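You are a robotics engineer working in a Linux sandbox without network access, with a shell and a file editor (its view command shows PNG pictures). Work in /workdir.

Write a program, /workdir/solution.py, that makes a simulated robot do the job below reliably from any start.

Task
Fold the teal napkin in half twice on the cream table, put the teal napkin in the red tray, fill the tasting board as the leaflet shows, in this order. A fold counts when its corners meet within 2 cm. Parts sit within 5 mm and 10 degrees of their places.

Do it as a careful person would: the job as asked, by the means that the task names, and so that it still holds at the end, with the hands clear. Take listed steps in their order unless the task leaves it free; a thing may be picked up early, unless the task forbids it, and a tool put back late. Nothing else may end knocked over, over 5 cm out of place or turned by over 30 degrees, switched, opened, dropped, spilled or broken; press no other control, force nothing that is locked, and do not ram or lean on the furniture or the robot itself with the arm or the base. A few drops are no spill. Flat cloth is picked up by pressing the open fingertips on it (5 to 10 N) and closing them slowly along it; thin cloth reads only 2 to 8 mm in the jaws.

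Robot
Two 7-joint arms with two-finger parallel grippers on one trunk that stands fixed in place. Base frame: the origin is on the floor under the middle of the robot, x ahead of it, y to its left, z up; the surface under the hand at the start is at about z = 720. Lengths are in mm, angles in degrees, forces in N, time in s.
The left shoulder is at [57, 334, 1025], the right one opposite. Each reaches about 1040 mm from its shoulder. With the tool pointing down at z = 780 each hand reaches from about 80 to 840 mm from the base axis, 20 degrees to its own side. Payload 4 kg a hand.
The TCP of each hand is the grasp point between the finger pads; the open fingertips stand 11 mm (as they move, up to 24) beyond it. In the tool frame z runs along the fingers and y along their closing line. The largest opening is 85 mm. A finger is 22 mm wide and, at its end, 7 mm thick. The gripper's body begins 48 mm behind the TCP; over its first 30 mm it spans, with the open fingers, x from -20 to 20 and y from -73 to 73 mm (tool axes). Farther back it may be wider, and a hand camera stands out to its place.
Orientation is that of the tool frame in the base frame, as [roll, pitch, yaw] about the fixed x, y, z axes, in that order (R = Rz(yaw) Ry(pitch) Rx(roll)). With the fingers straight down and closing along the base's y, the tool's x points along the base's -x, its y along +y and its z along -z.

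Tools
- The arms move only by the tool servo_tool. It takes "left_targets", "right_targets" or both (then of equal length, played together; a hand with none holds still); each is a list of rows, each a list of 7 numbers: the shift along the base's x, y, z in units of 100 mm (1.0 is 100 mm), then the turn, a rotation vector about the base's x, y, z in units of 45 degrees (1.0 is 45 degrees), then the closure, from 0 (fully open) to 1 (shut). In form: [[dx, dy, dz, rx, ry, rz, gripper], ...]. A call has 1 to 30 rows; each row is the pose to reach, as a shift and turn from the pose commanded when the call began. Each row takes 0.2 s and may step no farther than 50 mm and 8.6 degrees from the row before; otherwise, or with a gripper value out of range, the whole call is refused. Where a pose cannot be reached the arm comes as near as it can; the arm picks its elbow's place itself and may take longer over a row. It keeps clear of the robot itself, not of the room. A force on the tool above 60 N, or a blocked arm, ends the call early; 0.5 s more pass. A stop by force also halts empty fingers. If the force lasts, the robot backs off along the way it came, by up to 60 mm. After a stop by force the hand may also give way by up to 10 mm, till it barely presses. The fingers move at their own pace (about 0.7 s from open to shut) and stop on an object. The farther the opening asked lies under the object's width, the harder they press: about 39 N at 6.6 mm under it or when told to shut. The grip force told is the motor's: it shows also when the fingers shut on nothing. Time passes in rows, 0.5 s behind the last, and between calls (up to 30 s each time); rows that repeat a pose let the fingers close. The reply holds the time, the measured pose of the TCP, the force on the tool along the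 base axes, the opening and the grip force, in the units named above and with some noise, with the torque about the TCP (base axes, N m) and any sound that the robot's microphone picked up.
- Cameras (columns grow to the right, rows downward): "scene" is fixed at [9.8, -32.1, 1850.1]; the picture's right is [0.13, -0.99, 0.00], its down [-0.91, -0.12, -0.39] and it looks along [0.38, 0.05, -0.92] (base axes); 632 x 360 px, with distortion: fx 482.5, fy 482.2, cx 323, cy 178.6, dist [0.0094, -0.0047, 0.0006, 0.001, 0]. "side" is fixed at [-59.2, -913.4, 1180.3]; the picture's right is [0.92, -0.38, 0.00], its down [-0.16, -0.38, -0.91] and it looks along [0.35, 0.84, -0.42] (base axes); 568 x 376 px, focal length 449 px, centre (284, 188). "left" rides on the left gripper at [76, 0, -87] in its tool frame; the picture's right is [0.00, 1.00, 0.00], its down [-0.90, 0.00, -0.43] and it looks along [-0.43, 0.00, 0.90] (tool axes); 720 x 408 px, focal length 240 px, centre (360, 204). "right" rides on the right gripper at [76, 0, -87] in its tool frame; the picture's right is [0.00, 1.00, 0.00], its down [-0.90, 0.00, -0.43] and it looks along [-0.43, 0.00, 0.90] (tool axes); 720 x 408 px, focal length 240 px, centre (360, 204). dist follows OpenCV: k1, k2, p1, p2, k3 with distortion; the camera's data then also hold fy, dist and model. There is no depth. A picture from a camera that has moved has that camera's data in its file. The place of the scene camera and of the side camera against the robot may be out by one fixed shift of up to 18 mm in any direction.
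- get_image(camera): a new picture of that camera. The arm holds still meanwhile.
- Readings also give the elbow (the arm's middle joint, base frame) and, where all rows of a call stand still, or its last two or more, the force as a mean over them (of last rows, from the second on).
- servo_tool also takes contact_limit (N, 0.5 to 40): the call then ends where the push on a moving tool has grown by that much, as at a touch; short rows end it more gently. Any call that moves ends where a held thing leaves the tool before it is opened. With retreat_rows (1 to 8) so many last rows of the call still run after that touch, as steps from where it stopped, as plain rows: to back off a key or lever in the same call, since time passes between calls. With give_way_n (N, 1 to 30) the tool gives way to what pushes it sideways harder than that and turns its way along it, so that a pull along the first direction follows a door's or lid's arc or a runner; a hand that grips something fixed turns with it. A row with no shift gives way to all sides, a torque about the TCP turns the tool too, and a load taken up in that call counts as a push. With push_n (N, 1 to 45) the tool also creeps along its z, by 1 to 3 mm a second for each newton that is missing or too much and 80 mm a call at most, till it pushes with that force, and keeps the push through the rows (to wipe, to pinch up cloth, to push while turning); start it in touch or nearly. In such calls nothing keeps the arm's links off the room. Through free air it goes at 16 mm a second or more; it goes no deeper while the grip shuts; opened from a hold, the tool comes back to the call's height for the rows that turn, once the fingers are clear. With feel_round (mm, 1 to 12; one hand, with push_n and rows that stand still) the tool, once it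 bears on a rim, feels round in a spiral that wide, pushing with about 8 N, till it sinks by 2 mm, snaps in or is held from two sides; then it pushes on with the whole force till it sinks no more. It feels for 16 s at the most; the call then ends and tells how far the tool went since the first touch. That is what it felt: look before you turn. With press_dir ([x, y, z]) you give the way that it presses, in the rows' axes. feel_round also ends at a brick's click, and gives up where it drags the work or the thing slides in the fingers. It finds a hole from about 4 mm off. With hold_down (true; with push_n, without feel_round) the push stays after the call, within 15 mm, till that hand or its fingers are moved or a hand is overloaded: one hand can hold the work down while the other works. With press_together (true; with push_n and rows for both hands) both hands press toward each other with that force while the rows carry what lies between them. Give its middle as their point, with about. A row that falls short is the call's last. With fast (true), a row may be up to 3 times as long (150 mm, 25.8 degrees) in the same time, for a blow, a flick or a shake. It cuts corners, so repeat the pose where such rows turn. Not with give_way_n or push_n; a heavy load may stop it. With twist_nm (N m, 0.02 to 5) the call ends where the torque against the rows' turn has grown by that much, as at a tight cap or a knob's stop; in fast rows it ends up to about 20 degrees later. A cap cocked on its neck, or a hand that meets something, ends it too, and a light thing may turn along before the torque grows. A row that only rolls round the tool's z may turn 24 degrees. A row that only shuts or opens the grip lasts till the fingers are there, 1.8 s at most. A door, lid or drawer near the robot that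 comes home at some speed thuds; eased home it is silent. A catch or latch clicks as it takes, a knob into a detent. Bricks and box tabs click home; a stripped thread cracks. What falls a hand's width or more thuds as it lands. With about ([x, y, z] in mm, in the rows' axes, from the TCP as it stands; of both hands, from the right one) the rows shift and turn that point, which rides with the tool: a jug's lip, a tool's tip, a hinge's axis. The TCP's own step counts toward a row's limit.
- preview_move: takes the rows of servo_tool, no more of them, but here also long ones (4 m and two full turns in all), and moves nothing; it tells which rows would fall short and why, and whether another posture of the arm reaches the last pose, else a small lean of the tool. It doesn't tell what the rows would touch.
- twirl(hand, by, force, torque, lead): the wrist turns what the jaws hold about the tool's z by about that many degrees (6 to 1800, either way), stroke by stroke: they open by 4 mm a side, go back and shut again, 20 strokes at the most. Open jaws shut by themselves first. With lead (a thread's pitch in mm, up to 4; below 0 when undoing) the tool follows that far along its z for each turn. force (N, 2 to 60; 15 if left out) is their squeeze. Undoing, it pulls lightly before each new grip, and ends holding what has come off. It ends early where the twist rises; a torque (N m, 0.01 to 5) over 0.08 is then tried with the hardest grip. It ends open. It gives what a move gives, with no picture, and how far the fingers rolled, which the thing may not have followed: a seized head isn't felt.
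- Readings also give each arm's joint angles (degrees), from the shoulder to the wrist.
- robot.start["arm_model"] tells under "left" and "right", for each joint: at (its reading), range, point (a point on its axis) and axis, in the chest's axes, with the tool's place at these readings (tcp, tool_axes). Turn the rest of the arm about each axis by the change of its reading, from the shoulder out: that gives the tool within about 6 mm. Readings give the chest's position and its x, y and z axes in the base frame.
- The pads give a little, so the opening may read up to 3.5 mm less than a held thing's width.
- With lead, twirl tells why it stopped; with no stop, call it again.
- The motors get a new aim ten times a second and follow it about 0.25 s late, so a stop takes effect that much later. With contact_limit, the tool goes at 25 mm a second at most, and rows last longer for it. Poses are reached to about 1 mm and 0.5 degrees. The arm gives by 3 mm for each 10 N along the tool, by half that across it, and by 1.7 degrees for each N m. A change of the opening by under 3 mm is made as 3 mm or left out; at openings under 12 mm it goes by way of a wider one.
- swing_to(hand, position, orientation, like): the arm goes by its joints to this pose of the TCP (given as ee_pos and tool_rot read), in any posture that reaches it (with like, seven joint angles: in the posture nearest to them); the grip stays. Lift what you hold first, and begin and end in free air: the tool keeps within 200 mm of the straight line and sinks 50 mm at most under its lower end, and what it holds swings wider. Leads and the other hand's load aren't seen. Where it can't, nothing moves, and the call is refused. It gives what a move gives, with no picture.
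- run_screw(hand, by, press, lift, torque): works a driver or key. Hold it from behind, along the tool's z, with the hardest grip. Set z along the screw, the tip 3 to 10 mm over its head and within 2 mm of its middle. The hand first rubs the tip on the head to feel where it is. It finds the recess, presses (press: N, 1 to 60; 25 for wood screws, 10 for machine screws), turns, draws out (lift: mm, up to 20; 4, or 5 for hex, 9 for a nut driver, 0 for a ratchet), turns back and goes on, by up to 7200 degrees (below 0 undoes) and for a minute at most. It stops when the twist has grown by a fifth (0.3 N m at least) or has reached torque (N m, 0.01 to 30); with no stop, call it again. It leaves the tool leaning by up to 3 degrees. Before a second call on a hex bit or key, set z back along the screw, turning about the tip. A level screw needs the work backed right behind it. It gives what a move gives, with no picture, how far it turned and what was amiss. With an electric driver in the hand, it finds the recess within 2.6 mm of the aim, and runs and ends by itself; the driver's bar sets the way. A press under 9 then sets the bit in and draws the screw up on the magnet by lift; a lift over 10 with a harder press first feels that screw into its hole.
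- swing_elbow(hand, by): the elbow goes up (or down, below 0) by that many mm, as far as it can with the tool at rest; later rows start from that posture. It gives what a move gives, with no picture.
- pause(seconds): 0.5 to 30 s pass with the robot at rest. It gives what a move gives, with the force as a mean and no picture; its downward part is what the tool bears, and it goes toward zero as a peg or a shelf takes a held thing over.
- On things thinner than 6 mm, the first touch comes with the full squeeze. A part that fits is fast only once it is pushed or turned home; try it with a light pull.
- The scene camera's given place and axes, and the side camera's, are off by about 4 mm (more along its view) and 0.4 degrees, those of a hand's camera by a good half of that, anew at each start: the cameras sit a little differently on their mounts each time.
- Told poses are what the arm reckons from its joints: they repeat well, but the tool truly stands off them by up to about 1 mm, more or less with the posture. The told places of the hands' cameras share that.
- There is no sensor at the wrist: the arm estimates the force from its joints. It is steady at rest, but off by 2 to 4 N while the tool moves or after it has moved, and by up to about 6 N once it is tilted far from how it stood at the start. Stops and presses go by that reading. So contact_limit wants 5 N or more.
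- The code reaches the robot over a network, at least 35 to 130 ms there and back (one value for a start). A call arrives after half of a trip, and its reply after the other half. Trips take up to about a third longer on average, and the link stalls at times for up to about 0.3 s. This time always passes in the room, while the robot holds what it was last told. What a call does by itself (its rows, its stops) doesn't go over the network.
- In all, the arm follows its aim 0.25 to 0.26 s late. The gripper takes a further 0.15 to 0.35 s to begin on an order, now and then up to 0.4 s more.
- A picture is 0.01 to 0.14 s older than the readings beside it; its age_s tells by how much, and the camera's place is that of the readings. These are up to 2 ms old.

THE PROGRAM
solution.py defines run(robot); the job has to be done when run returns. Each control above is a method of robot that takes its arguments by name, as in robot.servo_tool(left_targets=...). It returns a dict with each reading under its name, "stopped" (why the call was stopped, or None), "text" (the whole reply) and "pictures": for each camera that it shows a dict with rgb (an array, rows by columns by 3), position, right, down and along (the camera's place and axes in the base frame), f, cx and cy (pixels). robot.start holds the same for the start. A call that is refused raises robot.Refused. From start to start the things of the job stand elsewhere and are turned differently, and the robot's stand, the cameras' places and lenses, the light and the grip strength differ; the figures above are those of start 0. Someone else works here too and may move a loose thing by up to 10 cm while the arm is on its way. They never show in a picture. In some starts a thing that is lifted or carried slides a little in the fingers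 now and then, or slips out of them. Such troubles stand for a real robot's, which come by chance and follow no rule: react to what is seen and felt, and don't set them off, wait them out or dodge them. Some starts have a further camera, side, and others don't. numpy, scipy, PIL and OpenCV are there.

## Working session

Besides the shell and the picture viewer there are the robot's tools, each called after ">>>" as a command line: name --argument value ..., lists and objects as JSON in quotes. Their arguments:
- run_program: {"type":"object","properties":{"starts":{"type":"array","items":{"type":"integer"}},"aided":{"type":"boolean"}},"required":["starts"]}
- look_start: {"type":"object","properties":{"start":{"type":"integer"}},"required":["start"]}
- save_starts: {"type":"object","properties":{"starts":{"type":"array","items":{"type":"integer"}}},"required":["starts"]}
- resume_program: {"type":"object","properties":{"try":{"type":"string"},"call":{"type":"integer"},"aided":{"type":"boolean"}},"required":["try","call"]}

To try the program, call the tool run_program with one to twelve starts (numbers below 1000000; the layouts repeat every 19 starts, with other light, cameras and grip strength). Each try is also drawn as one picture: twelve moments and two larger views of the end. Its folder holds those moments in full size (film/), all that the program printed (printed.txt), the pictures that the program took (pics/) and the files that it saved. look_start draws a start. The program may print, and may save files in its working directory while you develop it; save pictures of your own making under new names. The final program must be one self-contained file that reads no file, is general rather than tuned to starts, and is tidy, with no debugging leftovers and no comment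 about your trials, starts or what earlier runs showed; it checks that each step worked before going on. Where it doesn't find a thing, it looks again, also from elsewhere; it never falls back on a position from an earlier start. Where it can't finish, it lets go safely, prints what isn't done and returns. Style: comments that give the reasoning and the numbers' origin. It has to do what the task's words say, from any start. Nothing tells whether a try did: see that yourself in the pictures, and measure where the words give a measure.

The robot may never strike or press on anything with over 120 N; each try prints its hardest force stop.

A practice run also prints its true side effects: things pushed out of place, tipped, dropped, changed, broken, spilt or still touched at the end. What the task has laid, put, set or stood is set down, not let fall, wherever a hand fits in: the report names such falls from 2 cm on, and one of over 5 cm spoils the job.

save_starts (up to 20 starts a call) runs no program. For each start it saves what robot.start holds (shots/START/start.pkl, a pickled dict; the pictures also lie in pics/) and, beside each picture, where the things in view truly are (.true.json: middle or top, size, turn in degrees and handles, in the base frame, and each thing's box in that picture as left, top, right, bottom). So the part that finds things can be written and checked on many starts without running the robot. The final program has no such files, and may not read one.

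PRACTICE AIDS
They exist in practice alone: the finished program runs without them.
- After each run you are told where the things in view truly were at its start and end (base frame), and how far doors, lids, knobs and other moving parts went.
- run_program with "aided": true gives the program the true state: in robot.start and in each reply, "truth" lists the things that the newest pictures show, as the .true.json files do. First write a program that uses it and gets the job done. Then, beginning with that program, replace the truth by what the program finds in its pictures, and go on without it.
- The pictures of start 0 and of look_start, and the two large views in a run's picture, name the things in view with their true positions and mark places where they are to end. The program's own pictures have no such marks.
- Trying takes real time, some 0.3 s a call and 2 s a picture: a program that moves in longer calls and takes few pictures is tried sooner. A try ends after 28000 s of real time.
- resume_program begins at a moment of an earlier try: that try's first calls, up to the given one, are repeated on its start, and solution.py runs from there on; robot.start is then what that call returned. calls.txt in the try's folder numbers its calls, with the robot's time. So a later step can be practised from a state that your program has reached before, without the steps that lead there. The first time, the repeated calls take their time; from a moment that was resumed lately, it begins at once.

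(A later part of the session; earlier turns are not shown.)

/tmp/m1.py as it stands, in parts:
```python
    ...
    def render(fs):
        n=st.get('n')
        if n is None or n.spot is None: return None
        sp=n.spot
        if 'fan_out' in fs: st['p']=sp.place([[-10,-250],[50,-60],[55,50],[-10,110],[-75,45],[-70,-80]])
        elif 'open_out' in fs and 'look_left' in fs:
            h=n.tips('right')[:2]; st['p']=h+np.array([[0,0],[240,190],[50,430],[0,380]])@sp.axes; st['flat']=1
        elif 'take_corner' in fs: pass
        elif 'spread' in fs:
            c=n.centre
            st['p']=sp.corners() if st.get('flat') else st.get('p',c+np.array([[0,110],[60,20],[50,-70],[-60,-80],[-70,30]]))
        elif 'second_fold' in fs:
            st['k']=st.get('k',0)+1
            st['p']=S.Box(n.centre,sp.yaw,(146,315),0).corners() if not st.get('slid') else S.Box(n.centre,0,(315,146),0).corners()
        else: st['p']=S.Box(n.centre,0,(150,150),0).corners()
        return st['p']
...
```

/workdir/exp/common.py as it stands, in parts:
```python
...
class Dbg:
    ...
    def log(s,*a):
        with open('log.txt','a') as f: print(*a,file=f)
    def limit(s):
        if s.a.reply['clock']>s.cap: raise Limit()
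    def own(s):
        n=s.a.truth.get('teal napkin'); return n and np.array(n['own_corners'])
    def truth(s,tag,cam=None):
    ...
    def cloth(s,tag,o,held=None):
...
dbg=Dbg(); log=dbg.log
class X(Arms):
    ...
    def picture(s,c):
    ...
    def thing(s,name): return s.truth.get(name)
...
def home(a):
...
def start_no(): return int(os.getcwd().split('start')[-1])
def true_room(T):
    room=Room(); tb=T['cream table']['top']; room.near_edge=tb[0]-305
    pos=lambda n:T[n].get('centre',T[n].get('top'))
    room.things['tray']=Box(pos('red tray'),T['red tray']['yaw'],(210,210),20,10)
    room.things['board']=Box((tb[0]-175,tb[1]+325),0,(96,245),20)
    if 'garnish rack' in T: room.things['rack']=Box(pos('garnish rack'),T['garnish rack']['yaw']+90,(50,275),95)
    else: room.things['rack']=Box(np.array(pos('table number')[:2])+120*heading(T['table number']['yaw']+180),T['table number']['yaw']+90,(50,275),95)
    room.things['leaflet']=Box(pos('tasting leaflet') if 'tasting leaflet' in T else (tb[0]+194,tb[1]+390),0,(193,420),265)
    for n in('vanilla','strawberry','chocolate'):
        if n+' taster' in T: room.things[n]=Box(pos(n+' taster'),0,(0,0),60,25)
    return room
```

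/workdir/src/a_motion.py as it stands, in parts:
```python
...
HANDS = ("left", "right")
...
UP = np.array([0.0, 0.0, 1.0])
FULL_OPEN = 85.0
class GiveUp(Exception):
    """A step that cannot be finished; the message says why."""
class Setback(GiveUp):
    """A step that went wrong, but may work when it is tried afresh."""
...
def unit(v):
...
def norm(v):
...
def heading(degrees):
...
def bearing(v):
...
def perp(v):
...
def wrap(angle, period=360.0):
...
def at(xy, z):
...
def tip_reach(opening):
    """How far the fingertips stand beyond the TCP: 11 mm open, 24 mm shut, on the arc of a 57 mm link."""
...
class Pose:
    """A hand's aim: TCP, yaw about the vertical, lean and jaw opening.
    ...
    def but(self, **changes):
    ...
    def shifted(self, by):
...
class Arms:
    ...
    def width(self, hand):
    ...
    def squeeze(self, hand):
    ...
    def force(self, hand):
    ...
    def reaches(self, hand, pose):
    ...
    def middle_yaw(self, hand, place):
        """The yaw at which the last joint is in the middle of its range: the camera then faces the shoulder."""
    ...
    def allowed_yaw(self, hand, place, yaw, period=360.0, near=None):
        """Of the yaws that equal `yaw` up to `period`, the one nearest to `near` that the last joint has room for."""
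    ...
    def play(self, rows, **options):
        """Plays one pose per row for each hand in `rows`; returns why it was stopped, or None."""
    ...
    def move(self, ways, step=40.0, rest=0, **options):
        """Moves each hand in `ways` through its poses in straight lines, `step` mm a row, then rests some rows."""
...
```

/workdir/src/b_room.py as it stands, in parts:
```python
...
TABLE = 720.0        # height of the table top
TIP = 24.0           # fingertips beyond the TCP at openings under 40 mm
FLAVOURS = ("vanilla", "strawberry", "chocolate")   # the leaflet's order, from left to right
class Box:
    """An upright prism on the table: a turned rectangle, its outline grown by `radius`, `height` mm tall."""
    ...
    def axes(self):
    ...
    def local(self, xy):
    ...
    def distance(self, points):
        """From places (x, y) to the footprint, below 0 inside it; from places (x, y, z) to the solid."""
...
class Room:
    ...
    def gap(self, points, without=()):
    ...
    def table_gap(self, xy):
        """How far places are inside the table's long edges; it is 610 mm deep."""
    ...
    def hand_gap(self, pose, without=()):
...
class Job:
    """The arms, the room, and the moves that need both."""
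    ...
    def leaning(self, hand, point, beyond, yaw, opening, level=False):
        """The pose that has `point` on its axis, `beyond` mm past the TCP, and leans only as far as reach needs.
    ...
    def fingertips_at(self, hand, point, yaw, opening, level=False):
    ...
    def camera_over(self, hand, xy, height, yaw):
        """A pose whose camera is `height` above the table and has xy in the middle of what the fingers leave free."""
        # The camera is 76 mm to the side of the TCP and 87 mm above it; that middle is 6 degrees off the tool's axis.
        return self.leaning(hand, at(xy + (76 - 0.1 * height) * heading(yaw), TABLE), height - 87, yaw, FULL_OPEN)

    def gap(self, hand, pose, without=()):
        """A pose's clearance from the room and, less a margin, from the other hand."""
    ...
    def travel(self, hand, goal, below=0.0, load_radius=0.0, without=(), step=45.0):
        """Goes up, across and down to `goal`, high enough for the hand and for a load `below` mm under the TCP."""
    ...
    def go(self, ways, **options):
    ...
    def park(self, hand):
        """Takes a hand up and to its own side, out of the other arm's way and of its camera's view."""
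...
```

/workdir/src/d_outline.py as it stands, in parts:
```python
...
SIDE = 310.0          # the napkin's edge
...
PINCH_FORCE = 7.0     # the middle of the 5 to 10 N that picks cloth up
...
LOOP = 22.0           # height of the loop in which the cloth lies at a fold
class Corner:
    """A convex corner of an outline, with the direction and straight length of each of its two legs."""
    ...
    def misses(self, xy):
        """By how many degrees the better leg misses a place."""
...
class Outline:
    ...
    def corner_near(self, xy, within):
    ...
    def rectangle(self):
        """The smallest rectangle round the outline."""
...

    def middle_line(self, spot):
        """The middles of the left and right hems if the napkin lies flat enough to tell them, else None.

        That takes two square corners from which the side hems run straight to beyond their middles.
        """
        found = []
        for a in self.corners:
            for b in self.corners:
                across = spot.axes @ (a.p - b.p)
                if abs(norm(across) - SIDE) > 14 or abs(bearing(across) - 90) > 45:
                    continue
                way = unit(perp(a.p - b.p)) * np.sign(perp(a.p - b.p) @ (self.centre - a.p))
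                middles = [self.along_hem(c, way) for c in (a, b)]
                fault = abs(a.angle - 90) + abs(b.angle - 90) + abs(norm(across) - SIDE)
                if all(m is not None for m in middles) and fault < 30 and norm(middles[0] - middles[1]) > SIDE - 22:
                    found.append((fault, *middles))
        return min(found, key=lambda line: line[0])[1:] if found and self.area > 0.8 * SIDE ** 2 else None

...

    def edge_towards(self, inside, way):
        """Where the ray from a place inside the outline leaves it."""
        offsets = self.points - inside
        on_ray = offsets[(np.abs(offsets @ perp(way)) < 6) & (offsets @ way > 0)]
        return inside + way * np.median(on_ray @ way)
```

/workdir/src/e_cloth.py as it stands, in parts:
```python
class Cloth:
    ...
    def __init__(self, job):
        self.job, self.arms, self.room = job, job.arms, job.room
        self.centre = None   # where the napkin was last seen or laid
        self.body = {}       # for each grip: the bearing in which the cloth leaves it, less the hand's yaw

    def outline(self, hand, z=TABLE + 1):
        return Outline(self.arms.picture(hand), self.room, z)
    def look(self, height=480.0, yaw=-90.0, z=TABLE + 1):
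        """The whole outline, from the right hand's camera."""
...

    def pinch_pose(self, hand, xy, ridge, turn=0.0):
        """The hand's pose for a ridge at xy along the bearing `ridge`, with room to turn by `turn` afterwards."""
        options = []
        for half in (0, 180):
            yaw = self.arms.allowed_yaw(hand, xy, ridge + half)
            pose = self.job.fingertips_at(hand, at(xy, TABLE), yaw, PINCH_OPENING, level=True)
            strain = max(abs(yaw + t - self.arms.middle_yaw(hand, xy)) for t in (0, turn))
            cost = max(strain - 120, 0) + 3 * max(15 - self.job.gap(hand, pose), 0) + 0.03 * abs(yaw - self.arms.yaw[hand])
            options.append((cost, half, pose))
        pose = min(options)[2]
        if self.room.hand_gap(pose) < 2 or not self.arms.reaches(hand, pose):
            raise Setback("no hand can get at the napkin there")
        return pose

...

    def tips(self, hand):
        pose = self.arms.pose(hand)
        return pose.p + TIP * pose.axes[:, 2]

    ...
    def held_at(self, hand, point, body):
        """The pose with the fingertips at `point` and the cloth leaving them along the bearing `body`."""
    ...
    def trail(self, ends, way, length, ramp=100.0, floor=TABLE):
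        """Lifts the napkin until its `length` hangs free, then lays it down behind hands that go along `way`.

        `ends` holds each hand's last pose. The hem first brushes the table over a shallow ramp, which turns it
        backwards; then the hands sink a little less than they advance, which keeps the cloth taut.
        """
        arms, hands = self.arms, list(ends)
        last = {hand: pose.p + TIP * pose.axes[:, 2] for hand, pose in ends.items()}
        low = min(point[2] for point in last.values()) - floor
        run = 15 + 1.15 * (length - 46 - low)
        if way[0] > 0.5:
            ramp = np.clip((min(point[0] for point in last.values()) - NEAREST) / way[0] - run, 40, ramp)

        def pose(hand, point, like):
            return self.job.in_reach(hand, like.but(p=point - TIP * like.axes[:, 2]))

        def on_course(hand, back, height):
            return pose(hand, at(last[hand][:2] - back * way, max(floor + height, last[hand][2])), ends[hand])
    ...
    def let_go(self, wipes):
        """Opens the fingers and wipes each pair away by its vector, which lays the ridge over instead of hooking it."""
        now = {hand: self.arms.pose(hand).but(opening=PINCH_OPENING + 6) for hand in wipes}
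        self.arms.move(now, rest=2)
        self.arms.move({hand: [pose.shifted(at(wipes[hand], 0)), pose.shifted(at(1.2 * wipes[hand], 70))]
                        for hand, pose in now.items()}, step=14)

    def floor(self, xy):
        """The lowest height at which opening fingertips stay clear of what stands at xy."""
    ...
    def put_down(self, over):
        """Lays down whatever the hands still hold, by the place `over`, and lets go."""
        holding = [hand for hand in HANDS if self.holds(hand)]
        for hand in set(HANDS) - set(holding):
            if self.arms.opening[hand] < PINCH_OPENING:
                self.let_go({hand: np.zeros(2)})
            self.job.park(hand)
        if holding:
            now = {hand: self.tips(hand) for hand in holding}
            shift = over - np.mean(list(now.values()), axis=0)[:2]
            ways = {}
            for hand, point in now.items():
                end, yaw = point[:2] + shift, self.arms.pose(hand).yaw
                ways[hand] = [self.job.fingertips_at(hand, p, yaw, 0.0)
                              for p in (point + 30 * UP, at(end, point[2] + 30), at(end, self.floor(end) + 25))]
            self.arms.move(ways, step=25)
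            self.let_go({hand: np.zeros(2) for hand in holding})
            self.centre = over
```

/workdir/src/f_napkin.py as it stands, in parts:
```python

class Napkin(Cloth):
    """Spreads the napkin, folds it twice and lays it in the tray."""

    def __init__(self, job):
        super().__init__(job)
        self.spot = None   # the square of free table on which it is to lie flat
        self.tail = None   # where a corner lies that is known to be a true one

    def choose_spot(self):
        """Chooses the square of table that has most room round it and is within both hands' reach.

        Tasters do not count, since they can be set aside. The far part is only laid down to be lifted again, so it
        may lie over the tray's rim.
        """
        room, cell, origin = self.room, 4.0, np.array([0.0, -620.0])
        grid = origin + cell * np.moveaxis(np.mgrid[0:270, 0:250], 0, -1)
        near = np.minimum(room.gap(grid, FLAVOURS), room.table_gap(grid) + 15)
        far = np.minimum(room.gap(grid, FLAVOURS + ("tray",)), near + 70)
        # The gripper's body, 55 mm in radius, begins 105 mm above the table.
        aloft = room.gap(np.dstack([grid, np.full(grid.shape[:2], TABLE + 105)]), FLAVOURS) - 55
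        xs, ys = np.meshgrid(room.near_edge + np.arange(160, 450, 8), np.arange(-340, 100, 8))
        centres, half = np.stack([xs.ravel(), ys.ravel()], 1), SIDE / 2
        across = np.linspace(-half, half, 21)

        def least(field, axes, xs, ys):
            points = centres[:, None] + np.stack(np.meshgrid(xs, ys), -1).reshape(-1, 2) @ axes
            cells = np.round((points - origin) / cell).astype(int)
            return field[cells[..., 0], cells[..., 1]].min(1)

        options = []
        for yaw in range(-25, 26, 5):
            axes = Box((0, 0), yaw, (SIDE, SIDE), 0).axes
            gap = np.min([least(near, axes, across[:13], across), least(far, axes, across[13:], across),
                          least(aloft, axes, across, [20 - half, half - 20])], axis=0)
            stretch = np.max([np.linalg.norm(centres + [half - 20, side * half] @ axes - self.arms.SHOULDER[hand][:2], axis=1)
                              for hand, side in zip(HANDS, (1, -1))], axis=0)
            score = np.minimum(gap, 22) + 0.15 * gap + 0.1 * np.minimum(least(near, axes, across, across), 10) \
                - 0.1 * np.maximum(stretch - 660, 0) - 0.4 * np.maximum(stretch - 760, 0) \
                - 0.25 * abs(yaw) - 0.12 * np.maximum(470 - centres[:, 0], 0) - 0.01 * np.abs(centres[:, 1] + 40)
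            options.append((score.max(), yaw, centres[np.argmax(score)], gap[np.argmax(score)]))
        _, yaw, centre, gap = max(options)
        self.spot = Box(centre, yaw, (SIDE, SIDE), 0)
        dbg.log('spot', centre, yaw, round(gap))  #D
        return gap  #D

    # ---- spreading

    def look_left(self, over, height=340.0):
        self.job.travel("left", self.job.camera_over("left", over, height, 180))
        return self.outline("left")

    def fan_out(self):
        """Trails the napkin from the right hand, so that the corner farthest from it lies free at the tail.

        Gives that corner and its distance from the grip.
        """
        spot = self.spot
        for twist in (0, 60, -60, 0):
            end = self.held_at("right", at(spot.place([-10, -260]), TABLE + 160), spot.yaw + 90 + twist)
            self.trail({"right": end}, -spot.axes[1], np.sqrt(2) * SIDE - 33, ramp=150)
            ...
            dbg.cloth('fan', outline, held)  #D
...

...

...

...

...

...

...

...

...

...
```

View /workdir/view/m.png

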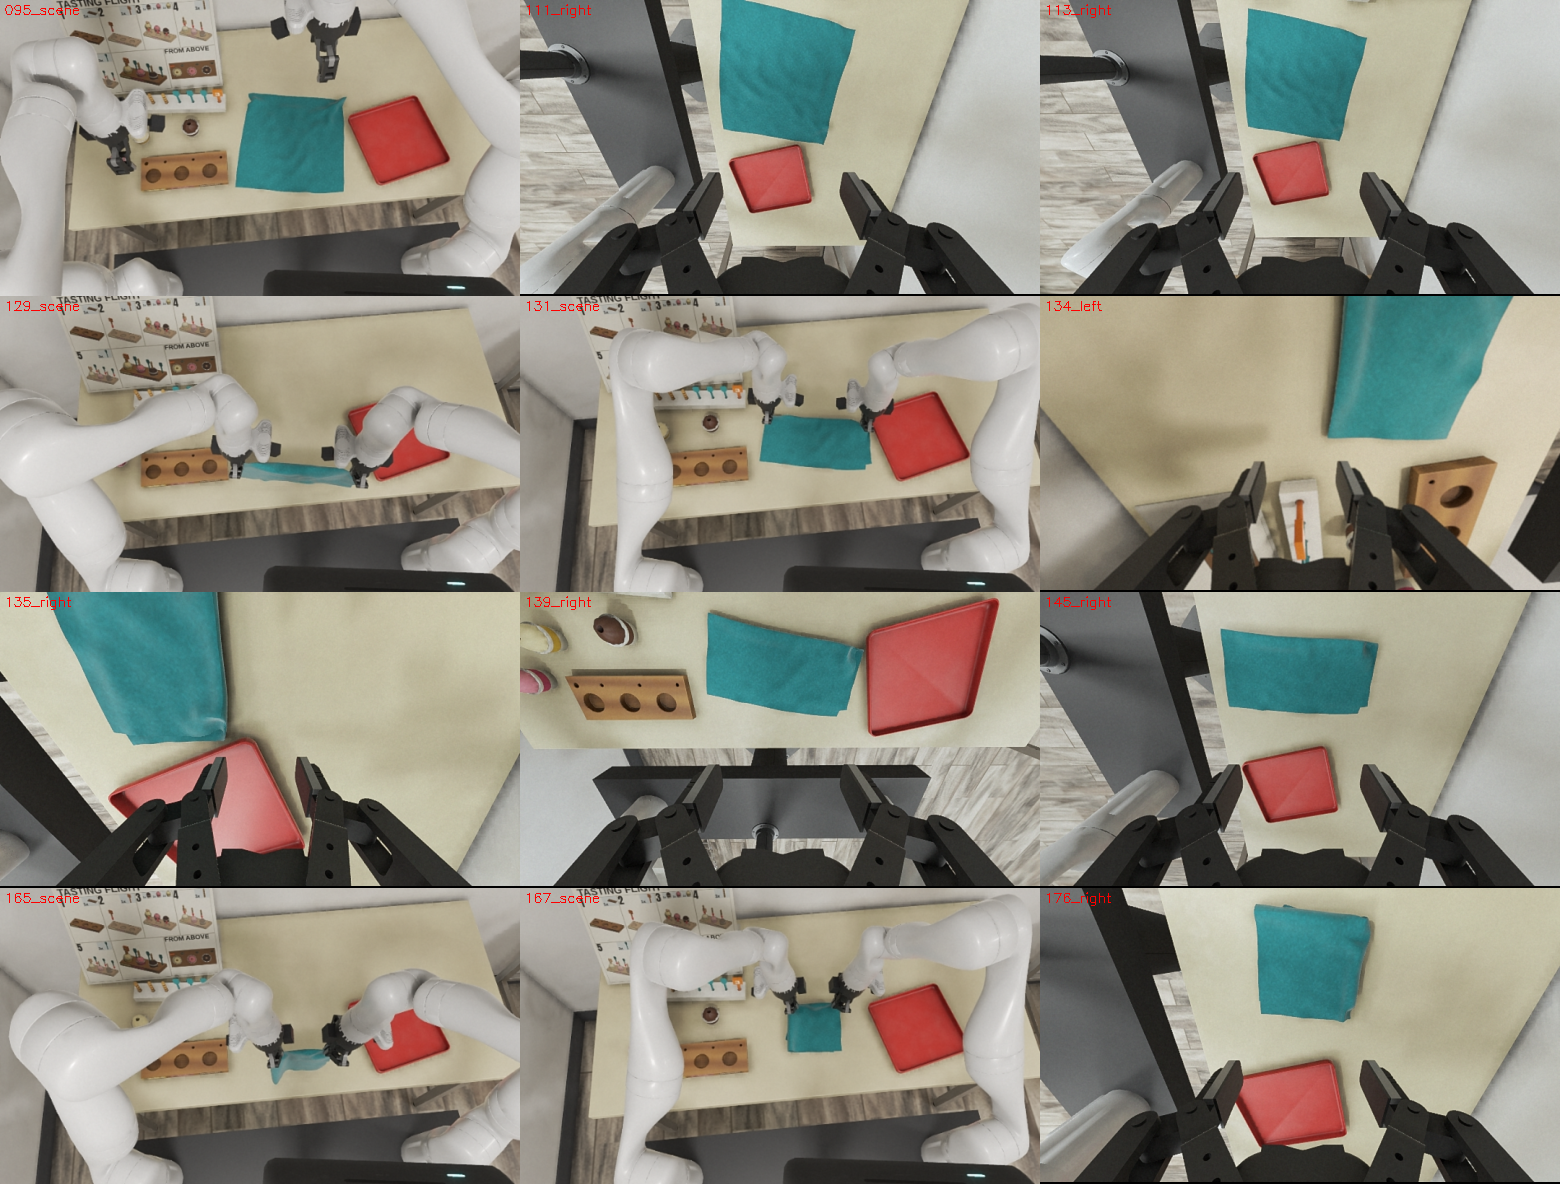

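```bash
cd /workdir && for r in 012 013 014 015 019 021 022; do for d in runs/${r}_start*; do echo "-- $d"; cat $d/log.txt $d/printed.txt 2>/dev/null | grep -E '01 12|flat' | sed -E 's/\.0\b//g; s/, /,/g' | cut -c1-170 | head -7; done; done 2>/dev/null | head -60
```

```text
-- runs/012_start10
-- runs/012_start18
-- runs/012_start2
-- runs/012_start7
-- runs/013_start12
-- runs/014_start12
-- runs/015_start12
244.4 15:00 down [[256,-209,727],[278,-207,725],[301,100,727],[248,97,721]] 01 12 23 30 02 13: 22 308 53 306 312 306 top 741
246.3 15:12 open [[256,-209,725],[272,-207,725],[299,103,734],[250,97,721]] 01 12 23 30 02 13: 16 311 51 306 315 305 top 742
248 15:21 off [[256,-209,726],[272,-207,725],[299,103,734],[250,97,721]] 01 12 23 30 02 13: 16 311 51 306 315 305 top 742
-- runs/019_start12
244 21:38 down [[249,-205,727],[289,-208,744],[312,98,746],[272,103,721]] 01 12 23 30 02 13: 44 307 47 309 310 312 top 760
245.7 21:45 open [[248,-205,726],[255,-198,725],[347,100,736],[273,103,721]] 01 12 23 30 02 13: 10 312 76 309 321 302 top 743
247.2 21:48 off [[248,-205,726],[255,-198,725],[347,100,736],[273,103,721]] 01 12 23 30 02 13: 10 312 76 309 321 302 top 743
265.5 22:29 turned [[299,37,727],[315,27,723],[605,-43,736],[605,31,721]] 01 12 23 30 02 13: 19 299 76 306 316 290 top 743
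284.2 23:35 pinched [[321,39,727],[338,30,723],[629,-39,736],[612,38,720]] 01 12 23 30 02 13: 20 299 80 291 318 274 top 742
287.6 23:50 mid [[287,12,726],[306,9,723],[502,-37,732],[440,33,811]] 01 12 23 30 02 13: 19 202 122 176 221 162 top 828
290 24:01 down [[268,-7,727],[287,-5,723],[459,-22,743],[347,32,743]] 01 12 23 30 02 13: 20 174 124 90 192 73 top 767
-- runs/021_start12
266.8 32:20 turned [[270,38,726],[270,36,727],[580,24,723],[581,30,721]] 01 12 23 30 02 13: 2 310 6 311 310 311 top 742
295.2 35:06 pinched [[285,39,722],[286,36,724],[563,21,722],[566,26,721]] 01 12 23 30 02 13: 4 277 6 281 279 280 top 742
298.6 35:39 hang [[418,35,734],[400,39,742],[466,26,746],[422,25,735]] 01 12 23 30 02 13: 20 67 45 11 50 27 top 900
305 36:57 down [[356,39,721],[359,52,721],[433,27,732],[364,27,721]] 01 12 23 30 02 13: 13 79 70 14 79 25 top 762
306.9 37:11 open [[356,39,721],[359,53,721],[433,28,733],[363,28,721]] 01 12 23 30 02 13: 14 79 71 13 79 25 top 752
309.6 37:22 off [[359,41,721],[370,59,721],[435,29,732],[366,29,721]] 01 12 23 30 02 13: 21 72 70 14 78 30 top 751
325.2 37:46 end [[359,41,721],[370,59,721],[435,29,732],[366,29,721]] 01 12 23 30 02 13: 21 72 70 14 78 30 top 751
-- runs/022_start12
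235.9 53:02 trailed [[250,-206,727],[509,-211,760],[535,86,761],[273,103,721]] 01 12 23 30 02 13: 261 298 266 310 409 395 top 775
240.3 53:11 open [[268,-221,727],[522,-215,765],[566,88,735],[279,91,721]] 01 12 23 30 02 13: 257 308 287 312 429 393 top 765
242.9 53:17 off [[268,-221,727],[542,-219,736],[566,88,735],[279,91,721]] 01 12 23 30 02 13: 274 308 287 312 429 407 top 745
249.9 53:25 flat [[268,-221,727],[542,-219,736],[566,88,735],[279,91,721]] 01 12 23 30 02 13: 274 308 287 312 429 407 top 745
269.6 54:05 pinched [[284,-219,727],[518,-220,731],[527,89,735],[320,92,721]] 01 12 23 30 02 13: 234 309 207 313 392 370 top 751
273 54:14 hang [[433,-228,750],[447,-219,769],[453,96,770],[449,83,754]] 01 12 23 30 02 13: 25 315 21 311 325 302 top 903
278.8 54:31 down [[420,-219,729],[411,-211,759],[437,95,735],[450,78,737]] 01 12 23 30 02 13: 32 308 21 299 315 292 top 759
```

```bash
cd /workdir && python3 - <<'E'
import re
def sub(f,a,b,n=1):
    s=open(f).read(); assert a in s,(f,a); open(f,'w').write(s.replace(a,b) if n==0 else s.replace(a,b,n))
def between(f,start,end,new):
    s=open(f).read(); i=s.index(start); j=s.index(end,i) if end else len(s); open(f,'w').write(s[:i]+new+s[j:])
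sub('src/b_room.py','that middle is 6 degrees off','that middle is 9 degrees off'); sub('src/b_room.py','(76 - 0.1 * height)','(76 - 0.15 * height)')
between('src/d_outline.py','PINCH_OPENING','LOOP =','''PINCH_FORCE = 8.0     # within the 5 to 10 N that pick cloth up
PINCH_OPENING = 46.0  # flat cloth needs this much room between the fingers to buckle into a ridge
HEM_DEPTH = 15.0      # pinch this far in from a hem: half a finger's width and 4 mm
FREE_CORNER = (33.0, PINCH_OPENING)   # depth along the bisector and opening at which both fingertips stand on cloth
HEAP_CORNER = (18.0, 34.0)            # the same for a corner of the heap, where other layers begin close behind it
''')
between('src/d_outline.py','    def middle_line','    def edge_towards','''    def square(self, yaw):
        """If the napkin lies flat, its corners: near right, far right, far left, near left as seen along `yaw`."""
        box = self.rectangle()
        box = Box(box.centre, yaw + wrap(box.yaw - yaw, 90), (SIDE, SIDE), 0)
        corners = [self.corner_near(p, 32) for p in box.corners()]
        if None in corners or not self.whole or self.area < 0.87 * SIDE ** 2:
            return None
        sides = [norm(a.p - b.p) for a, b in zip(corners, corners[1:] + corners[:1])]
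        return corners if min(sides) > SIDE - 30 and max(c.angle for c in corners) < 115 else None

''')
between('src/e_cloth.py','    def pinch_pose','    def tips','''    def pinch_pose(self, hand, xy, ridge, opening=PINCH_OPENING, turn=0.0):
        """The hand's pose for a ridge at xy along the bearing `ridge`, with room to turn by `turn` afterwards.

        It leans, about the closing line, only where it could not reach or would come too near to something.
        """
        options = []
        for half in (0, 180):
            yaw = self.arms.allowed_yaw(hand, xy, ridge + half)
            strain = max(abs(yaw + t - self.arms.middle_yaw(hand, xy)) for t in (0, turn))
            for lean in range(-36, 37, 3):
                pose = Pose(at(xy, TABLE + 11 * np.sin(np.radians(abs(lean)))), yaw, lean * heading(yaw), opening)
                pose.p -= tip_reach(opening) * pose.axes[:, 2]
                if self.arms.reaches(hand, pose) and self.job.gap(hand, pose) > 2:
                    cost = max(strain - 120, 0) + 3 * max(12 - self.job.gap(hand, pose), 0) + abs(lean)
                    options.append((cost + 0.03 * abs(yaw - self.arms.yaw[hand]), pose))
        if not options:
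            raise Setback("no hand can get at the napkin there")
        return min(options, key=lambda option: option[0])[1]

    def touch(self, hand, pose):
        """Sets the fingertips down on the cloth; gives the pose in which they bear on it."""
        self.job.go({hand: pose.shifted(9 * UP)}, step=30)
        self.arms.move({hand: pose.shifted(-8 * UP)}, step=4, contact_limit=5)
        return self.arms.pose(hand)

    def press(self, hand, poses):
        self.arms.play({hand: poses}, push_n=PINCH_FORCE, press_dir=[0, 0, -1])

    def pinch(self, hand, pose, body):
        """Presses the open fingertips on the cloth and shuts them slowly along it; tells whether they hold a ridge."""
        now = self.touch(hand, pose)
        self.press(hand, [now.but(opening=pose.opening * part) for part in (1, 0.85, 0.7, 0.5, 0.3, 0.15, 0, 0)])
        self.job.go({hand: self.arms.pose(hand).shifted(6 * UP)}, step=3)
        self.body[hand] = body - pose.yaw
        dbg.log('  pinch', hand, now.p, round(now.yaw), now.lean.round(), 'op', pose.opening, 'w', self.arms.width(hand), self.arms.squeeze(hand))  #D
        if self.arms.width(hand) > 1.05:   # two layers read 1.5 to 2 mm; less is only a fringe
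            return True
        self.job.go({hand: [self.arms.pose(hand).but(opening=pose.opening), pose.shifted(40 * UP)]}, step=15)
        return False

    def pinch_at(self, hand, pose, body):
        """Pinches at a place on a hem, a little deeper in and wider each time that it fails."""
        for attempt in range(3):
            if self.pinch(hand, pose.shifted(at(3 * attempt * heading(body), 0)).but(opening=pose.opening + 5 * attempt), body):
                return
        raise Setback("the fingers shut on no cloth")

    def take_corner(self, hand, corner, grip=FREE_CORNER, turn=0.0):
        """Finds a corner again from close by and pinches a ridge along its bisector, which leaves no crease in a hem."""
        for depth, opening in (grip, FREE_CORNER, np.add(FREE_CORNER, (6, 10))):
            pose = self.pinch_pose(hand, corner.p + depth * corner.inward, bearing(corner.inward), opening, turn)
            self.job.travel(hand, pose.shifted(100 * UP))
            corner = self.outline(hand).corner_near(corner.p, 30)
            if corner is None:
                raise Setback("the napkin's corner is no longer where it was")
            body, self.grip[hand] = bearing(corner.inward), (depth, opening)
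            if self.pinch(hand, self.pinch_pose(hand, corner.p + depth * corner.inward, body, opening, turn), body):
                return
        raise Setback("the fingers shut on no cloth")

    def iron(self, hand, pose, opening=PINCH_OPENING + 14):
        """A pinch in reverse: opening under pressure, the fingertips draw a ridge or a crease flat."""
        now = self.touch(hand, pose.but(opening=0.0))
        self.press(hand, [now.but(opening=opening * part) for part in (0, 0.2, 0.4, 0.6, 0.8, 1, 1, 1)])
        now = self.arms.pose(hand)
        self.job.go({hand: [now.shifted(10 * UP), now.shifted(50 * UP)]}, step=14)

    def holds(self, hand):
        """Empty jaws shut to nothing."""
        return self.arms.opening[hand] < 1 and self.arms.width(hand) > 0.45

''')
sub('src/e_cloth.py',"less the hand's yaw\n","less the hand's yaw\n        self.grip = {}       # for each grip on a corner: its depth and opening\n")
sub('src/e_cloth.py',"but(opening=PINCH_OPENING + 6)","but(opening=40.0)")
sub('src/e_cloth.py',"if self.arms.opening[hand] < PINCH_OPENING:","if self.arms.opening[hand] < 30:")
sub('src/e_cloth.py',"run = 15 + 1.15 * (length","run = 15 + 1.1 * (length")
open('src/f_napkin.py','w').write('''

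class Napkin(Cloth):
    """Spreads the napkin, folds it twice and lays it in the tray."""

    def __init__(self, job):
        super().__init__(job)
        self.spot = None    # the square of free table on which it is to lie flat
        self.tail = None    # where a corner lies that is known to be a true one
        self.tried = []     # places in the heap that were no good to start from

    def choose_spot(self):
        """Chooses the square nearest to the robot's middle that leaves room for the hands beside the board and rack.

        The tray and the tasters can be moved out of its way; it gives way to the tasters where that costs little.
        """
        x, rim = max(self.room.near_edge + SIDE / 2 + 20, 450.0), np.linspace(-1, 1, 15) * SIDE / 2

        def leftmost(without, room):
            for y in np.arange(-20.0, -400, -5):
                hem = np.stack([x + rim, np.full(len(rim), y + SIDE / 2)], 1)
                if all(self.room.gap(hem - [0, inside], without).min() > room for inside in (0, 70, 140)):
                    break
            return y

        y, generous = leftmost(FLAVOURS + ("tray",), 55), leftmost(("tray",), 55)
        self.spot = Box((x, generous if generous > max(y - 70, -190) else y), 0, (SIDE, SIDE), 0)
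        dbg.log('spot', self.spot.centre)  #D

    # ---- spreading

    def look_left(self, over, height=340.0):
        self.job.travel("left", self.job.camera_over("left", over, height, 180))
        return self.outline("left")

    def fan_out(self):
        """Trails the napkin from the right hand, so that the corner farthest from it lies free at the tail.

        Gives that corner if its hems lie open and it is the one across the diagonal; else lets go.
        """
        spot = self.spot
        for twist in (0, 60, -60):
            end = self.held_at("right", at(spot.place([-10, -350]), TABLE + 55), 90 + twist)
            self.trail({"right": end}, -spot.axes[1], np.sqrt(2) * SIDE - 15 - self.grip["right"][0], ramp=110)
            held, outline = self.tips("right"), self.look_left(spot.place([-10, -30]))
            dbg.cloth('fan', outline, held)  #D
            tail = max(outline.corners, key=lambda c: norm(c.p - held[:2]), default=None)
            if tail is None:
                raise Setback("the napkin did not trail out")
            if norm(at(tail.p, TABLE) - held) < 1.1 * SIDE:
                break
            # A sharp tail is folded along its diagonal, with its two hems on each other.
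            if 72 < tail.angle < 105 and max(tail.lengths) > 90:
                return tail
            self.job.park("left")
        self.let_go({"right": -30 * spot.axes[1]})
        self.tail = tail.p
        raise Setback("no hem lies open")

    def open_out(self, corner, grip):
        """Starts from one corner, finds a neighbour of it, and trails the napkin flat by the two.

        Stretched between a corner and a place on a far hem, the cloth falls into two flaps of unequal size; the
        larger one stands out beyond the smaller, with the neighbour as a single layer.
        """
        spot = self.spot
        self.take_corner("right", corner, grip)
        tail = self.fan_out()
        # The hem on the robot's side is the better one: the larger flap then comes to lie on top.
        k = max((0, 1), key=lambda k: min(tail.lengths[k], 130) - 15 * np.sign(tail.legs[k][0]))
        inward = perp(tail.legs[k]) * np.sign(perp(tail.legs[k]) @ tail.inward)
        along = min(tail.lengths[k] - 28, 125)
        pose = self.pinch_pose("left", tail.p + along * tail.legs[k] + HEM_DEPTH * inward, bearing(inward))
        self.job.travel("left", pose.shifted(60 * UP))
        self.pinch_at("left", pose, bearing(inward))

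        # The cloth between the two grips, less what the fingers cover and gather.
        inset = self.grip["right"][0] / np.sqrt(2)
        span = np.hypot(SIDE - along - PINCH_OPENING / 2 - inset, SIDE - HEM_DEPTH - 11 - inset) - 8
        near = max(self.room.near_edge + 45, 270) - spot.centre[0]
        left, right = spot.place([near, 100]), spot.place([near, 100 - span])
        dbg.log('  hem', k, np.round(tail.lengths), 'span', round(span))  #D
        self.trail({"left": self.held_at("left", at(left, self.floor(left) + 12), -90 + wrap(bearing(inward) + 90) / 2),
                    "right": self.held_at("right", at(right, self.floor(right) + 25), 83)},
                   -spot.axes[0], 0.8 * SIDE, ramp=85)
        self.let_go({"left": -15 * spot.axes[0]})
        outline, held = self.look_left(spot.place([near + 170, -30])), self.tips("right")[:2]
        dbg.cloth('tent', outline, self.tips("right"))  #D
        found = [c for c in outline.corners if 0.75 * SIDE < norm(c.p - held) < 1.07 * SIDE and abs(c.angle - 88) < 22
                 and spot.local(c.p)[0] > near + 130]
        if not found:
            raise Setback("no second corner shows")
        neighbour = min(found, key=lambda c: abs(c.angle - 90) + c.misses(held) - 0.5 * c.p[0])
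        self.take_corner("left", neighbour, turn=90 - bearing(neighbour.p - held))
        self.lay_flat(1)

    def lay_flat(self, sign):
        """Trails the napkin onto the spot by the two corners that the hands hold: away from the robot if sign is 1."""
        ends = {}
        for hand, side in zip(HANDS, (1, -1)):
            # Each ridge shortens the hem between the hands by about a sixth of the opening that gathered it.
            (depth, opening), outward = self.grip[hand], np.array([sign, side])
            end = self.spot.place(outward * (SIDE / 2 - depth / np.sqrt(2) - np.array([0, opening / 6])))
            ends[hand] = self.held_at(hand, at(end, TABLE + 10), bearing(-outward))
        self.trail(ends, sign * self.spot.axes[0], SIDE - 22, ramp=100 if sign > 0 else 70)
        dbg.truth('trailed', 'scene')  #D
        for hand, pose in ends.items():
            self.iron(hand, pose.shifted(-8 * UP))

    def neighbours(self, outline):
        """The two corners that are most surely the ends of one hem, the left hand's first; or None."""
        pairs = []
        for a in outline.corners:
            for b in outline.corners:
                way = a.p - b.p
                faults = [abs(a.angle - 90), abs(b.angle - 90), a.misses(b.p), b.misses(a.p)]
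                if way[1] > 0 and SIDE - 50 < norm(way) < SIDE + 18 and max(faults) < 25:
                    short = sum(max(60 - length, 0) for length in a.lengths + b.lengths)
                    cost = sum(faults) + abs(norm(way) - SIDE) + 0.3 * short + 0.5 * abs(bearing(way) - 90)
                    pairs.append((cost, a, b))
        return min(pairs, key=lambda pair: pair[0])[1:] if pairs and outline.area > 0.55 * SIDE ** 2 else None

    def first_corner(self, outline):
        """A true corner is sharp, has straight legs and stands far out of the heap."""
        def merit(c):
            again = any(norm(c.p - place) < 25 for place in self.tried)
            return min(*c.lengths, 40) + norm(c.p - outline.centre) - abs(c.angle - 75) + 0.4 * c.p[1] - 200 * again

        corner = max(outline.corners, key=merit, default=None)
        if corner is None:
            corner = Corner(outline.points[np.argmax(outline.points[:, 1])], (heading(-45), heading(-135)), (0, 0))
        self.tried.append(corner.p)
        return corner

    def spread(self):
        """Works until the napkin lies flat; gives its corners."""
        for attempt in range(8):
            outline = self.look()
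            if outline.square(0):
                return outline.square(0)
            dbg.limit()  #D
            pair = self.neighbours(outline)
            tail, self.tail = self.tail is not None and outline.corner_near(self.tail, 25), None
            try:
                if pair:
                    left, right = pair
                    turn = wrap(90 - bearing(left.p - right.p))
                    self.take_corner("right", right, turn=turn)
                    self.take_corner("left", left, turn=turn)
                    self.lay_flat(np.sign(perp(left.p - right.p) @ (outline.centre - left.p)))
                elif tail:
                    self.open_out(tail, FREE_CORNER if tail.angle > 72 else HEAP_CORNER)
                else:
                    self.open_out(self.first_corner(outline), HEAP_CORNER)
            except Setback as why:
                dbg.log('SETBACK', why)  #D
                self.put_down(self.spot.centre)
        raise GiveUp("the napkin would not lie flat")

    def square_up(self, corners):
        """Irons creased corners and stretches the shorter diagonal; gives the corners as they lie then.

        Wrinkles along one diagonal shorten the other, and no folds can bring the corners of a rhombus together.
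        """
        hands = ("right", "right", "left", "left")
        for hand, corner in zip(hands, corners):
            if corner.angle < 80:
                pose = self.pinch_pose(hand, corner.p + 30 * corner.inward, bearing(corner.inward))
                self.job.travel(hand, pose.but(opening=0.0).shifted(35 * UP))
                self.iron(hand, pose)
        right, left = min((corners[0::2], corners[1::2]), key=lambda pair: norm(pair[0].p - pair[1].p))
        way, short = unit(right.p - left.p), np.sqrt(2) * SIDE - norm(right.p - left.p)
        if short > 8:
            for hand, place in (("left", left.p + 45 * way), ("right", right.p - 45 * way)):
                pose = self.pinch_pose(hand, place, bearing(way), 30.0)
                self.job.travel(hand, pose.shifted(30 * UP))
                now = self.touch(hand, pose)
                if hand == "left":
                    self.arms.play({hand: [now] * 2}, push_n=PINCH_FORCE, press_dir=[0, 0, -1], hold_down=True)
            pull = at((short + dbg.var('pull', 25)) * way, 0)
            self.press("right", [now.shifted(pull * part) for part in (0, 0.25, 0.5, 0.75, 1, 1, 1)])
            dbg.truth('pulled', 'scene')  #D
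            self.press("right", [now.shifted(pull * part) for part in (0.8, 0.6, 0.5)])
            self.job.go({hand: self.arms.pose(hand).shifted(50 * UP) for hand in HANDS}, step=20)
        elif min(c.angle for c in corners) >= 80:
            return corners
        return self.look().square(0)

    # ---- folding

    def fold(self, grips, way, end, length):
        """Lifts the fold's line by `grips` so that both halves hang alike, and lays them down together.

        The fold comes to lie across `way` at the place `end`.
        """
        ends, middle = {}, (grips["left"].p + grips["right"].p) / 2
        across = unit((grips["left"].p - grips["right"].p)[:2])
        span, turn = norm(grips["left"].p - grips["right"].p) + 4, wrap(bearing(way) + 90 - bearing(across), 180)
        for hand, side in zip(HANDS, (1, -1)):
            pose, out = grips[hand], side * heading(bearing(across) + turn)
            ends[hand] = pose.but(p=at(end + out * span / 2, middle[2] + LOOP), yaw=pose.yaw + turn, opening=0.0,
                                  lean=-out * norm(pose.lean) * (span < SIDE / 2))
        self.trail(ends, way, length)
        dbg.truth('down', 'scene')  #D
        self.let_go({hand: 45 * way for hand in HANDS})

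    def first_fold(self, corners):
        # Of all lines, the one that halves the angle between the diagonals brings the corners closest together.
        points = np.array([c.p for c in corners])
        across, self.centre = unit(unit(points[2] - points[0]) + unit(points[3] - points[1])), points.mean(0)
        half, grips = (points[2] + points[3] - points[0] - points[1]) @ across / 4, {}
        for hand, side in (("right", -1), ("left", 1)):
            grips[hand] = self.pinch_pose(hand, self.centre + side * (half - HEM_DEPTH) * across, bearing(across))
            self.job.travel(hand, grips[hand].shifted(60 * UP))
            self.pinch_at(hand, grips[hand], bearing(-side * across))
        self.fold(grips, self.spot.axes[0], self.spot.place([50, 0]), SIDE / 2 - 18)

    def oblong(self, height=400.0, yaw=-90.0):
        """The rectangle round the folded napkin, its first axis the longer."""
        outline = self.look(height, yaw, TABLE + 4)
        box = outline.rectangle()
        if box.size[0] < box.size[1]:
            box = Box(box.centre, box.yaw + 90, box.size[::-1], 0)
        return box, outline

    def crease(self, start, end):
        """Dabs a fold's loop flat between two places, so that it can no longer roll."""
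        yaw, count = self.arms.allowed_yaw("right", (start + end) / 2, bearing(end - start) + 90, 180), round(norm(end - start) / 100)
        poses = [Pose(at(start + (end - start) * (i + 0.5) / count, TABLE + tip_reach(45) + 1), yaw, opening=45.0) for i in range(count)]
        self.job.travel("right", poses[0].shifted(30 * UP))
        for pose in poses:
            self.job.go({"right": [pose.shifted(30 * UP), pose.shifted(8 * UP), pose, pose, pose, pose.shifted(30 * UP)]})

    def slide(self, box, centre, turn):
        """Presses the wide-open fingertips on the folded napkin, which then slides and turns with them as a whole."""
        yaw = self.arms.allowed_yaw("right", box.centre, box.yaw + 90, 180, -130 - turn / 2)
        pose = Pose(at(box.centre, TABLE + tip_reach(FULL_OPEN) + 3), yaw)
        self.job.travel("right", pose.shifted(16 * UP))
        now = self.touch("right", pose)
        self.arms.move({"right": now.but(p=at(centre, now.p[2]), yaw=now.yaw + turn)}, step=20, push_n=5, press_dir=[0, 0, -1])
        self.job.go({"right": self.arms.pose("right").shifted(60 * UP)})
        self.centre = centre

    def second_fold(self):
        box, outline = self.oblong(yaw=-180)
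        if dbg.var('crease', 1):
            loop = box.centre + (box.size[1] / 2 - 9) * box.axes[1] * np.sign(box.axes[1][0])
            self.crease(loop - box.axes[0] * SIDE / 2, loop + box.axes[0] * SIDE / 2)
            dbg.truth('creased', 'scene')  #D
        # The hands can only work side by side, so the long way must lie along x; the first fold's loop goes to the left.
        centre = self.spot.place([np.clip(450 - self.spot.centre[0], self.room.near_edge + 175 - self.spot.centre[0], 0), 0])
        self.slide(box, centre, wrap(-box.yaw, 180) % 180)
        box, outline = self.oblong()
        way = heading(wrap(box.yaw, 180))
        across, grips = perp(way), {}
        for hand, side, depth in (("right", -1, HEM_DEPTH + 3), ("left", 1, HEM_DEPTH + 9)):
            # The hands are 11 cm apart: their cameras face outwards and they lean apart by 13 degrees.
            place = outline.edge_towards(box.centre - 6 * way, side * across) - side * depth * across
            pose = Pose(at(place, TABLE + 2), bearing(way) + side * 270, -13 * side * across, PINCH_OPENING + 2)
            grips[hand] = pose.but(p=pose.p - TIP * pose.axes[:, 2])
            self.job.travel(hand, grips[hand].shifted(at(100 * side * across, 150)))
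            self.job.go({hand: grips[hand].shifted(40 * UP)})
            self.pinch_at(hand, grips[hand], bearing(-side * across))
        self.fold(grips, way, box.centre + 70 * way, SIDE / 2 - 15)
        self.job.go({hand: self.arms.pose(hand).shifted(at(120 * side * across, 80)) for hand, side in zip(HANDS, (1, -1))})
''')
sub('exp/common.py',"    def limit(s):","    V={}\n    def var(s,k,d): return s.V.get(k,d)\n    def limit(s):")
E
cat > exp/e9.py <<'E'
def best_yaw(a,job,name,p,opening):
    mid=a.middle_yaw('left',p)
    return max((min(job.room.hand_gap(job.leaning('left',p,0,y,opening),[name]),15)-0.02*abs(y-a.yaw['left']),y) for y in mid+np.arange(-130,131,10))
def aside(a,job,name,spot):
    room=job.room; a.picture('scene'); c=np.array(a.thing(name+' taster')['centre'][:2])
    g=np.stack(np.meshgrid(room.near_edge+np.arange(50,400,10),np.arange(100,480,10)),-1).reshape(-1,2).astype(float)
    score=np.minimum(room.gap(g,[name]),62)+np.minimum(spot.distance(g)-130,0)-0.01*np.linalg.norm(g-c,axis=1)+np.minimum(room.things['board'].centre[1]+200-g[:,1],0)
    d=g[np.argmax(score)]; g1,y=best_yaw(a,job,name,at(c,763),72); pose=job.leaning('left',at(c,763),0,y,72)
    job.travel('left',pose.shifted(70*UP)); job.travel('left',pose,without=[name],step=25)
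    a.move({'left':pose.but(opening=45.5)},rest=3); w=a.width('left'),a.squeeze('left')
    y=best_yaw(a,job,name,at(d,763),64)[1] if not pose.lean.any() else y; end=Pose(at(d,768),y,pose.lean,45.5)
    job.travel('left',end,below=45,load_radius=28,without=[name],step=30)
    s=a.move({'left':end.shifted(-8*UP)},step=3,contact_limit=5); z=a.pose('left').p[2]
    a.move({'left':a.pose('left').but(opening=66)},rest=2); a.move({'left':a.pose('left').shifted(70*UP)}); room.things[name].centre=d
    log('aside',name,c,d,w,z,a.reply['clock'])
def tray_aside(a,job,n,right_end):
    room=job.room; tray=room.things['tray']; work=Box(n.spot.centre,0,(SIDE,SIDE),0)
    sh=np.stack(np.meshgrid(np.arange(-150,151,10),np.arange(-350,1,10)),-1).reshape(-1,2).astype(float)
    rim=np.concatenate([tray.place(np.array([[t,s*115],[s*115,t]])) for t in np.linspace(-115,115,9) for s in (1,-1)])
    P=rim[None]+sh[:,None]; gap=work.distance(P).min(1); on=np.minimum(room.table_gap(P),P[...,1]-right_end).min(1)
    cost=np.linalg.norm(sh,axis=1)+10*np.maximum(45-gap,0)+30*np.maximum(min(on[np.argmin(np.linalg.norm(sh,axis=1))],10)-on,0)
    s=sh[np.argmin(cost)]
    if norm(s)<15: return
    opts=[]
    for k in range(4):
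        out=heading(tray.yaw+90*k); p=tray.centre+112*out
        y=a.allowed_yaw('right',p,bearing(out)+90,180); pose=job.fingertips_at('right',at(p,TABLE+8),y,30.0,level=False)
        opts.append((norm(pose.lean)*3+max(190-norm(p-n.centre),0)+0.05*norm(p-a.SHOULDER['right'][:2])+100*(not a.reaches('right',pose.shifted(at(s,0)))),k,pose))
    pose=min(opts)[2]; job.travel('right',pose.shifted(60*UP)); a.picture('right'); job.go({'right':pose},step=20)
    a.move({'right':pose.but(opening=0)},rest=3); log('rim',a.width('right'),a.squeeze('right'),a.force('right'),pose.lean)
    job.go({'right':pose.but(opening=0).shifted(at(s,0))},step=25); F=a.force('right')
    a.move({'right':a.pose('right').but(opening=30)},rest=2); job.go({'right':a.pose('right').shifted(70*UP)}); a.picture('right')
    t=a.thing('red tray'); log('tray',tray.centre,tray.yaw,s,F,t.get('top',t.get('centre')),t['yaw'],a.reply['clock']); tray.centre=tray.centre+s
def run(robot):
    a=X(robot); home(a); dbg.cap=190; k=start_no(); dbg.V=dict(crease=k//19%2)
    import sys; sys.path.insert(0,'/workdir'); import tr
    T={t['name']:t for t in tr.truth(k%19)}; T.update(a.truth)
    room=true_room(T); job=Job(a,room); n=Napkin(job)
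    n.centre=np.array(T['teal napkin']['centre'][:2]); n.choose_spot()
    tray_aside(a,job,n,T['cream table']['top'][1]-645)
    for f in sorted(FLAVOURS,key=lambda f:-room.things[f].centre[1]):
        if n.spot.distance(room.things[f].centre)<78: job.park('right'); aside(a,job,f,n.spot)
    try:
        c=n.spread(); log('FLAT',a.reply['clock'],time.strftime('%M:%S'))
        c=n.square_up(c)
        if c is None: raise GiveUp('not square')
        n.first_fold(c); n.second_fold(); n.oblong(300)
    except (GiveUp,Limit) as e: log('GIVEUP',repr(e))
    log('END',a.reply['clock'],time.strftime('%M:%S'))
E
./build.sh common e9; sed -i "s/st\['p'\]=sp.place(\[\[-10,-250\],\[50,-60\],\[55,50\],\[-10,110\],\[-75,45\],\[-70,-80\]\])/st['p']=sp.place([[-10,-340],[60,-130],[70,-20],[-10,60],[-95,-25],[-80,-150]])/; s/elif 'spread' in fs:/elif 'square_up' in fs: st['p']=sp.corners()\n        elif 'spread' in fs:/; s/st\['p'\]=sp.corners() if st.get('flat')/st['p']=sp.corners()+[[6,6],[0,0],[-6,-6],[0,0]] if st.get('flat')/" /tmp/m1.py; cp /tmp/m1.py m1.py; python3 m1.py $(seq 0 18) 2>&1 | cut -c1-200 | tail -80
```

```text
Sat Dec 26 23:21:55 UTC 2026
    REACH right 259 press<square_up
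   ['spot [ 450. -110.]', 'FLAT 115.0 22:02', 'END 245.0 22:03']
start 5
    ROOM right -12 
    ROOM right -12 tray_aside
    ROOM left -4 aside
    ROOM left -3 
   ['spot [450. -70.]', 'FLAT 136.6 22:03', 'END 266.2 22:04']
start 6
    ROOM left -4 aside
    ROOM left -3 
   ['spot [450. -20.]', 'FLAT 135.6 22:05', 'END 264.4 22:06']
start 7
    ROOM right -12 
    ROOM right -12 tray_aside
    REACH right 258 press<square_up
   ['spot [ 450. -150.]', 'FLAT 114.8 22:06', 'END 245.2 22:07']
start 8
    ROOM right -12 
    ROOM right -12 tray_aside
    HANDS 8 
    REACH right 260 press<square_up
   ['spot [ 450. -185.]', 'FLAT 113.8 22:08', 'END 244.4 22:08']
start 9
    ROOM right -12 
    ROOM right -12 tray_aside
    HANDS 10 
   ['spot [ 525. -155.]', 'FLAT 115.8 22:09', 'END 246.4 22:10']
start 10
    ROOM right -12 
    ROOM right -12 tray_aside
    HANDS 11 
   ['spot [ 525. -175.]', 'FLAT 115.4 22:10', 'END 246.4 22:11']
start 11
    ROOM right -12 
    ROOM right -12 tray_aside
    HANDS 10 
   ['spot [ 475. -135.]', 'FLAT 114.4 22:12', 'END 245.0 22:13']
start 12
    ROOM right -12 
    ROOM right -12 tray_aside
   ['spot [450. -55.]', 'FLAT 114.0 22:13', 'END 243.0 22:14']
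start 13
    ROOM right -12 
    ROOM right -12 tray_aside
    YAW right 167 
    YAW right 167 tray_aside
    ROOM left -4 aside
    ROOM left -3 
    HANDS 11 
    REACH right 262 press<square_up
   ['spot [ 450. -165.]', 'FLAT 132.2 22:15', 'END 263.0 22:15']
start 14
    REACH right 261 press<square_up
   ['spot [ 450. -135.]', 'FLAT 104.0 22:16', 'END 234.4 22:17']
start 15
    ROOM right -12 
    ROOM right -12 tray_aside
    ROOM left -4 aside
    ROOM left -3 
    HANDS 9 
    REACH right 260 press<square_up
   ['spot [ 450. -180.]', 'FLAT 132.0 22:18', 'END 262.8 22:18']
start 16
    ROOM right -12 
    ROOM right -12 tray_aside
    HANDS 8 
   ['spot [ 475. -150.]', 'FLAT 114.6 22:19', 'END 245.2 22:20']
start 17
    ROOM right -12 
    ROOM right -12 tray_aside
    ROOM left -4 aside
    ROOM left -3 
    HANDS 11 
   ['spot [ 525. -170.]', 'FLAT 134.6 22:20', 'END 265.2 22:21']
start 18
    ROOM right -12 
    ROOM right -12 tray_aside
    REACH right 257 press<square_up
   ['spot [ 450. -155.]', 'FLAT 114.2 22:22', 'END 245.0 22:23']
```

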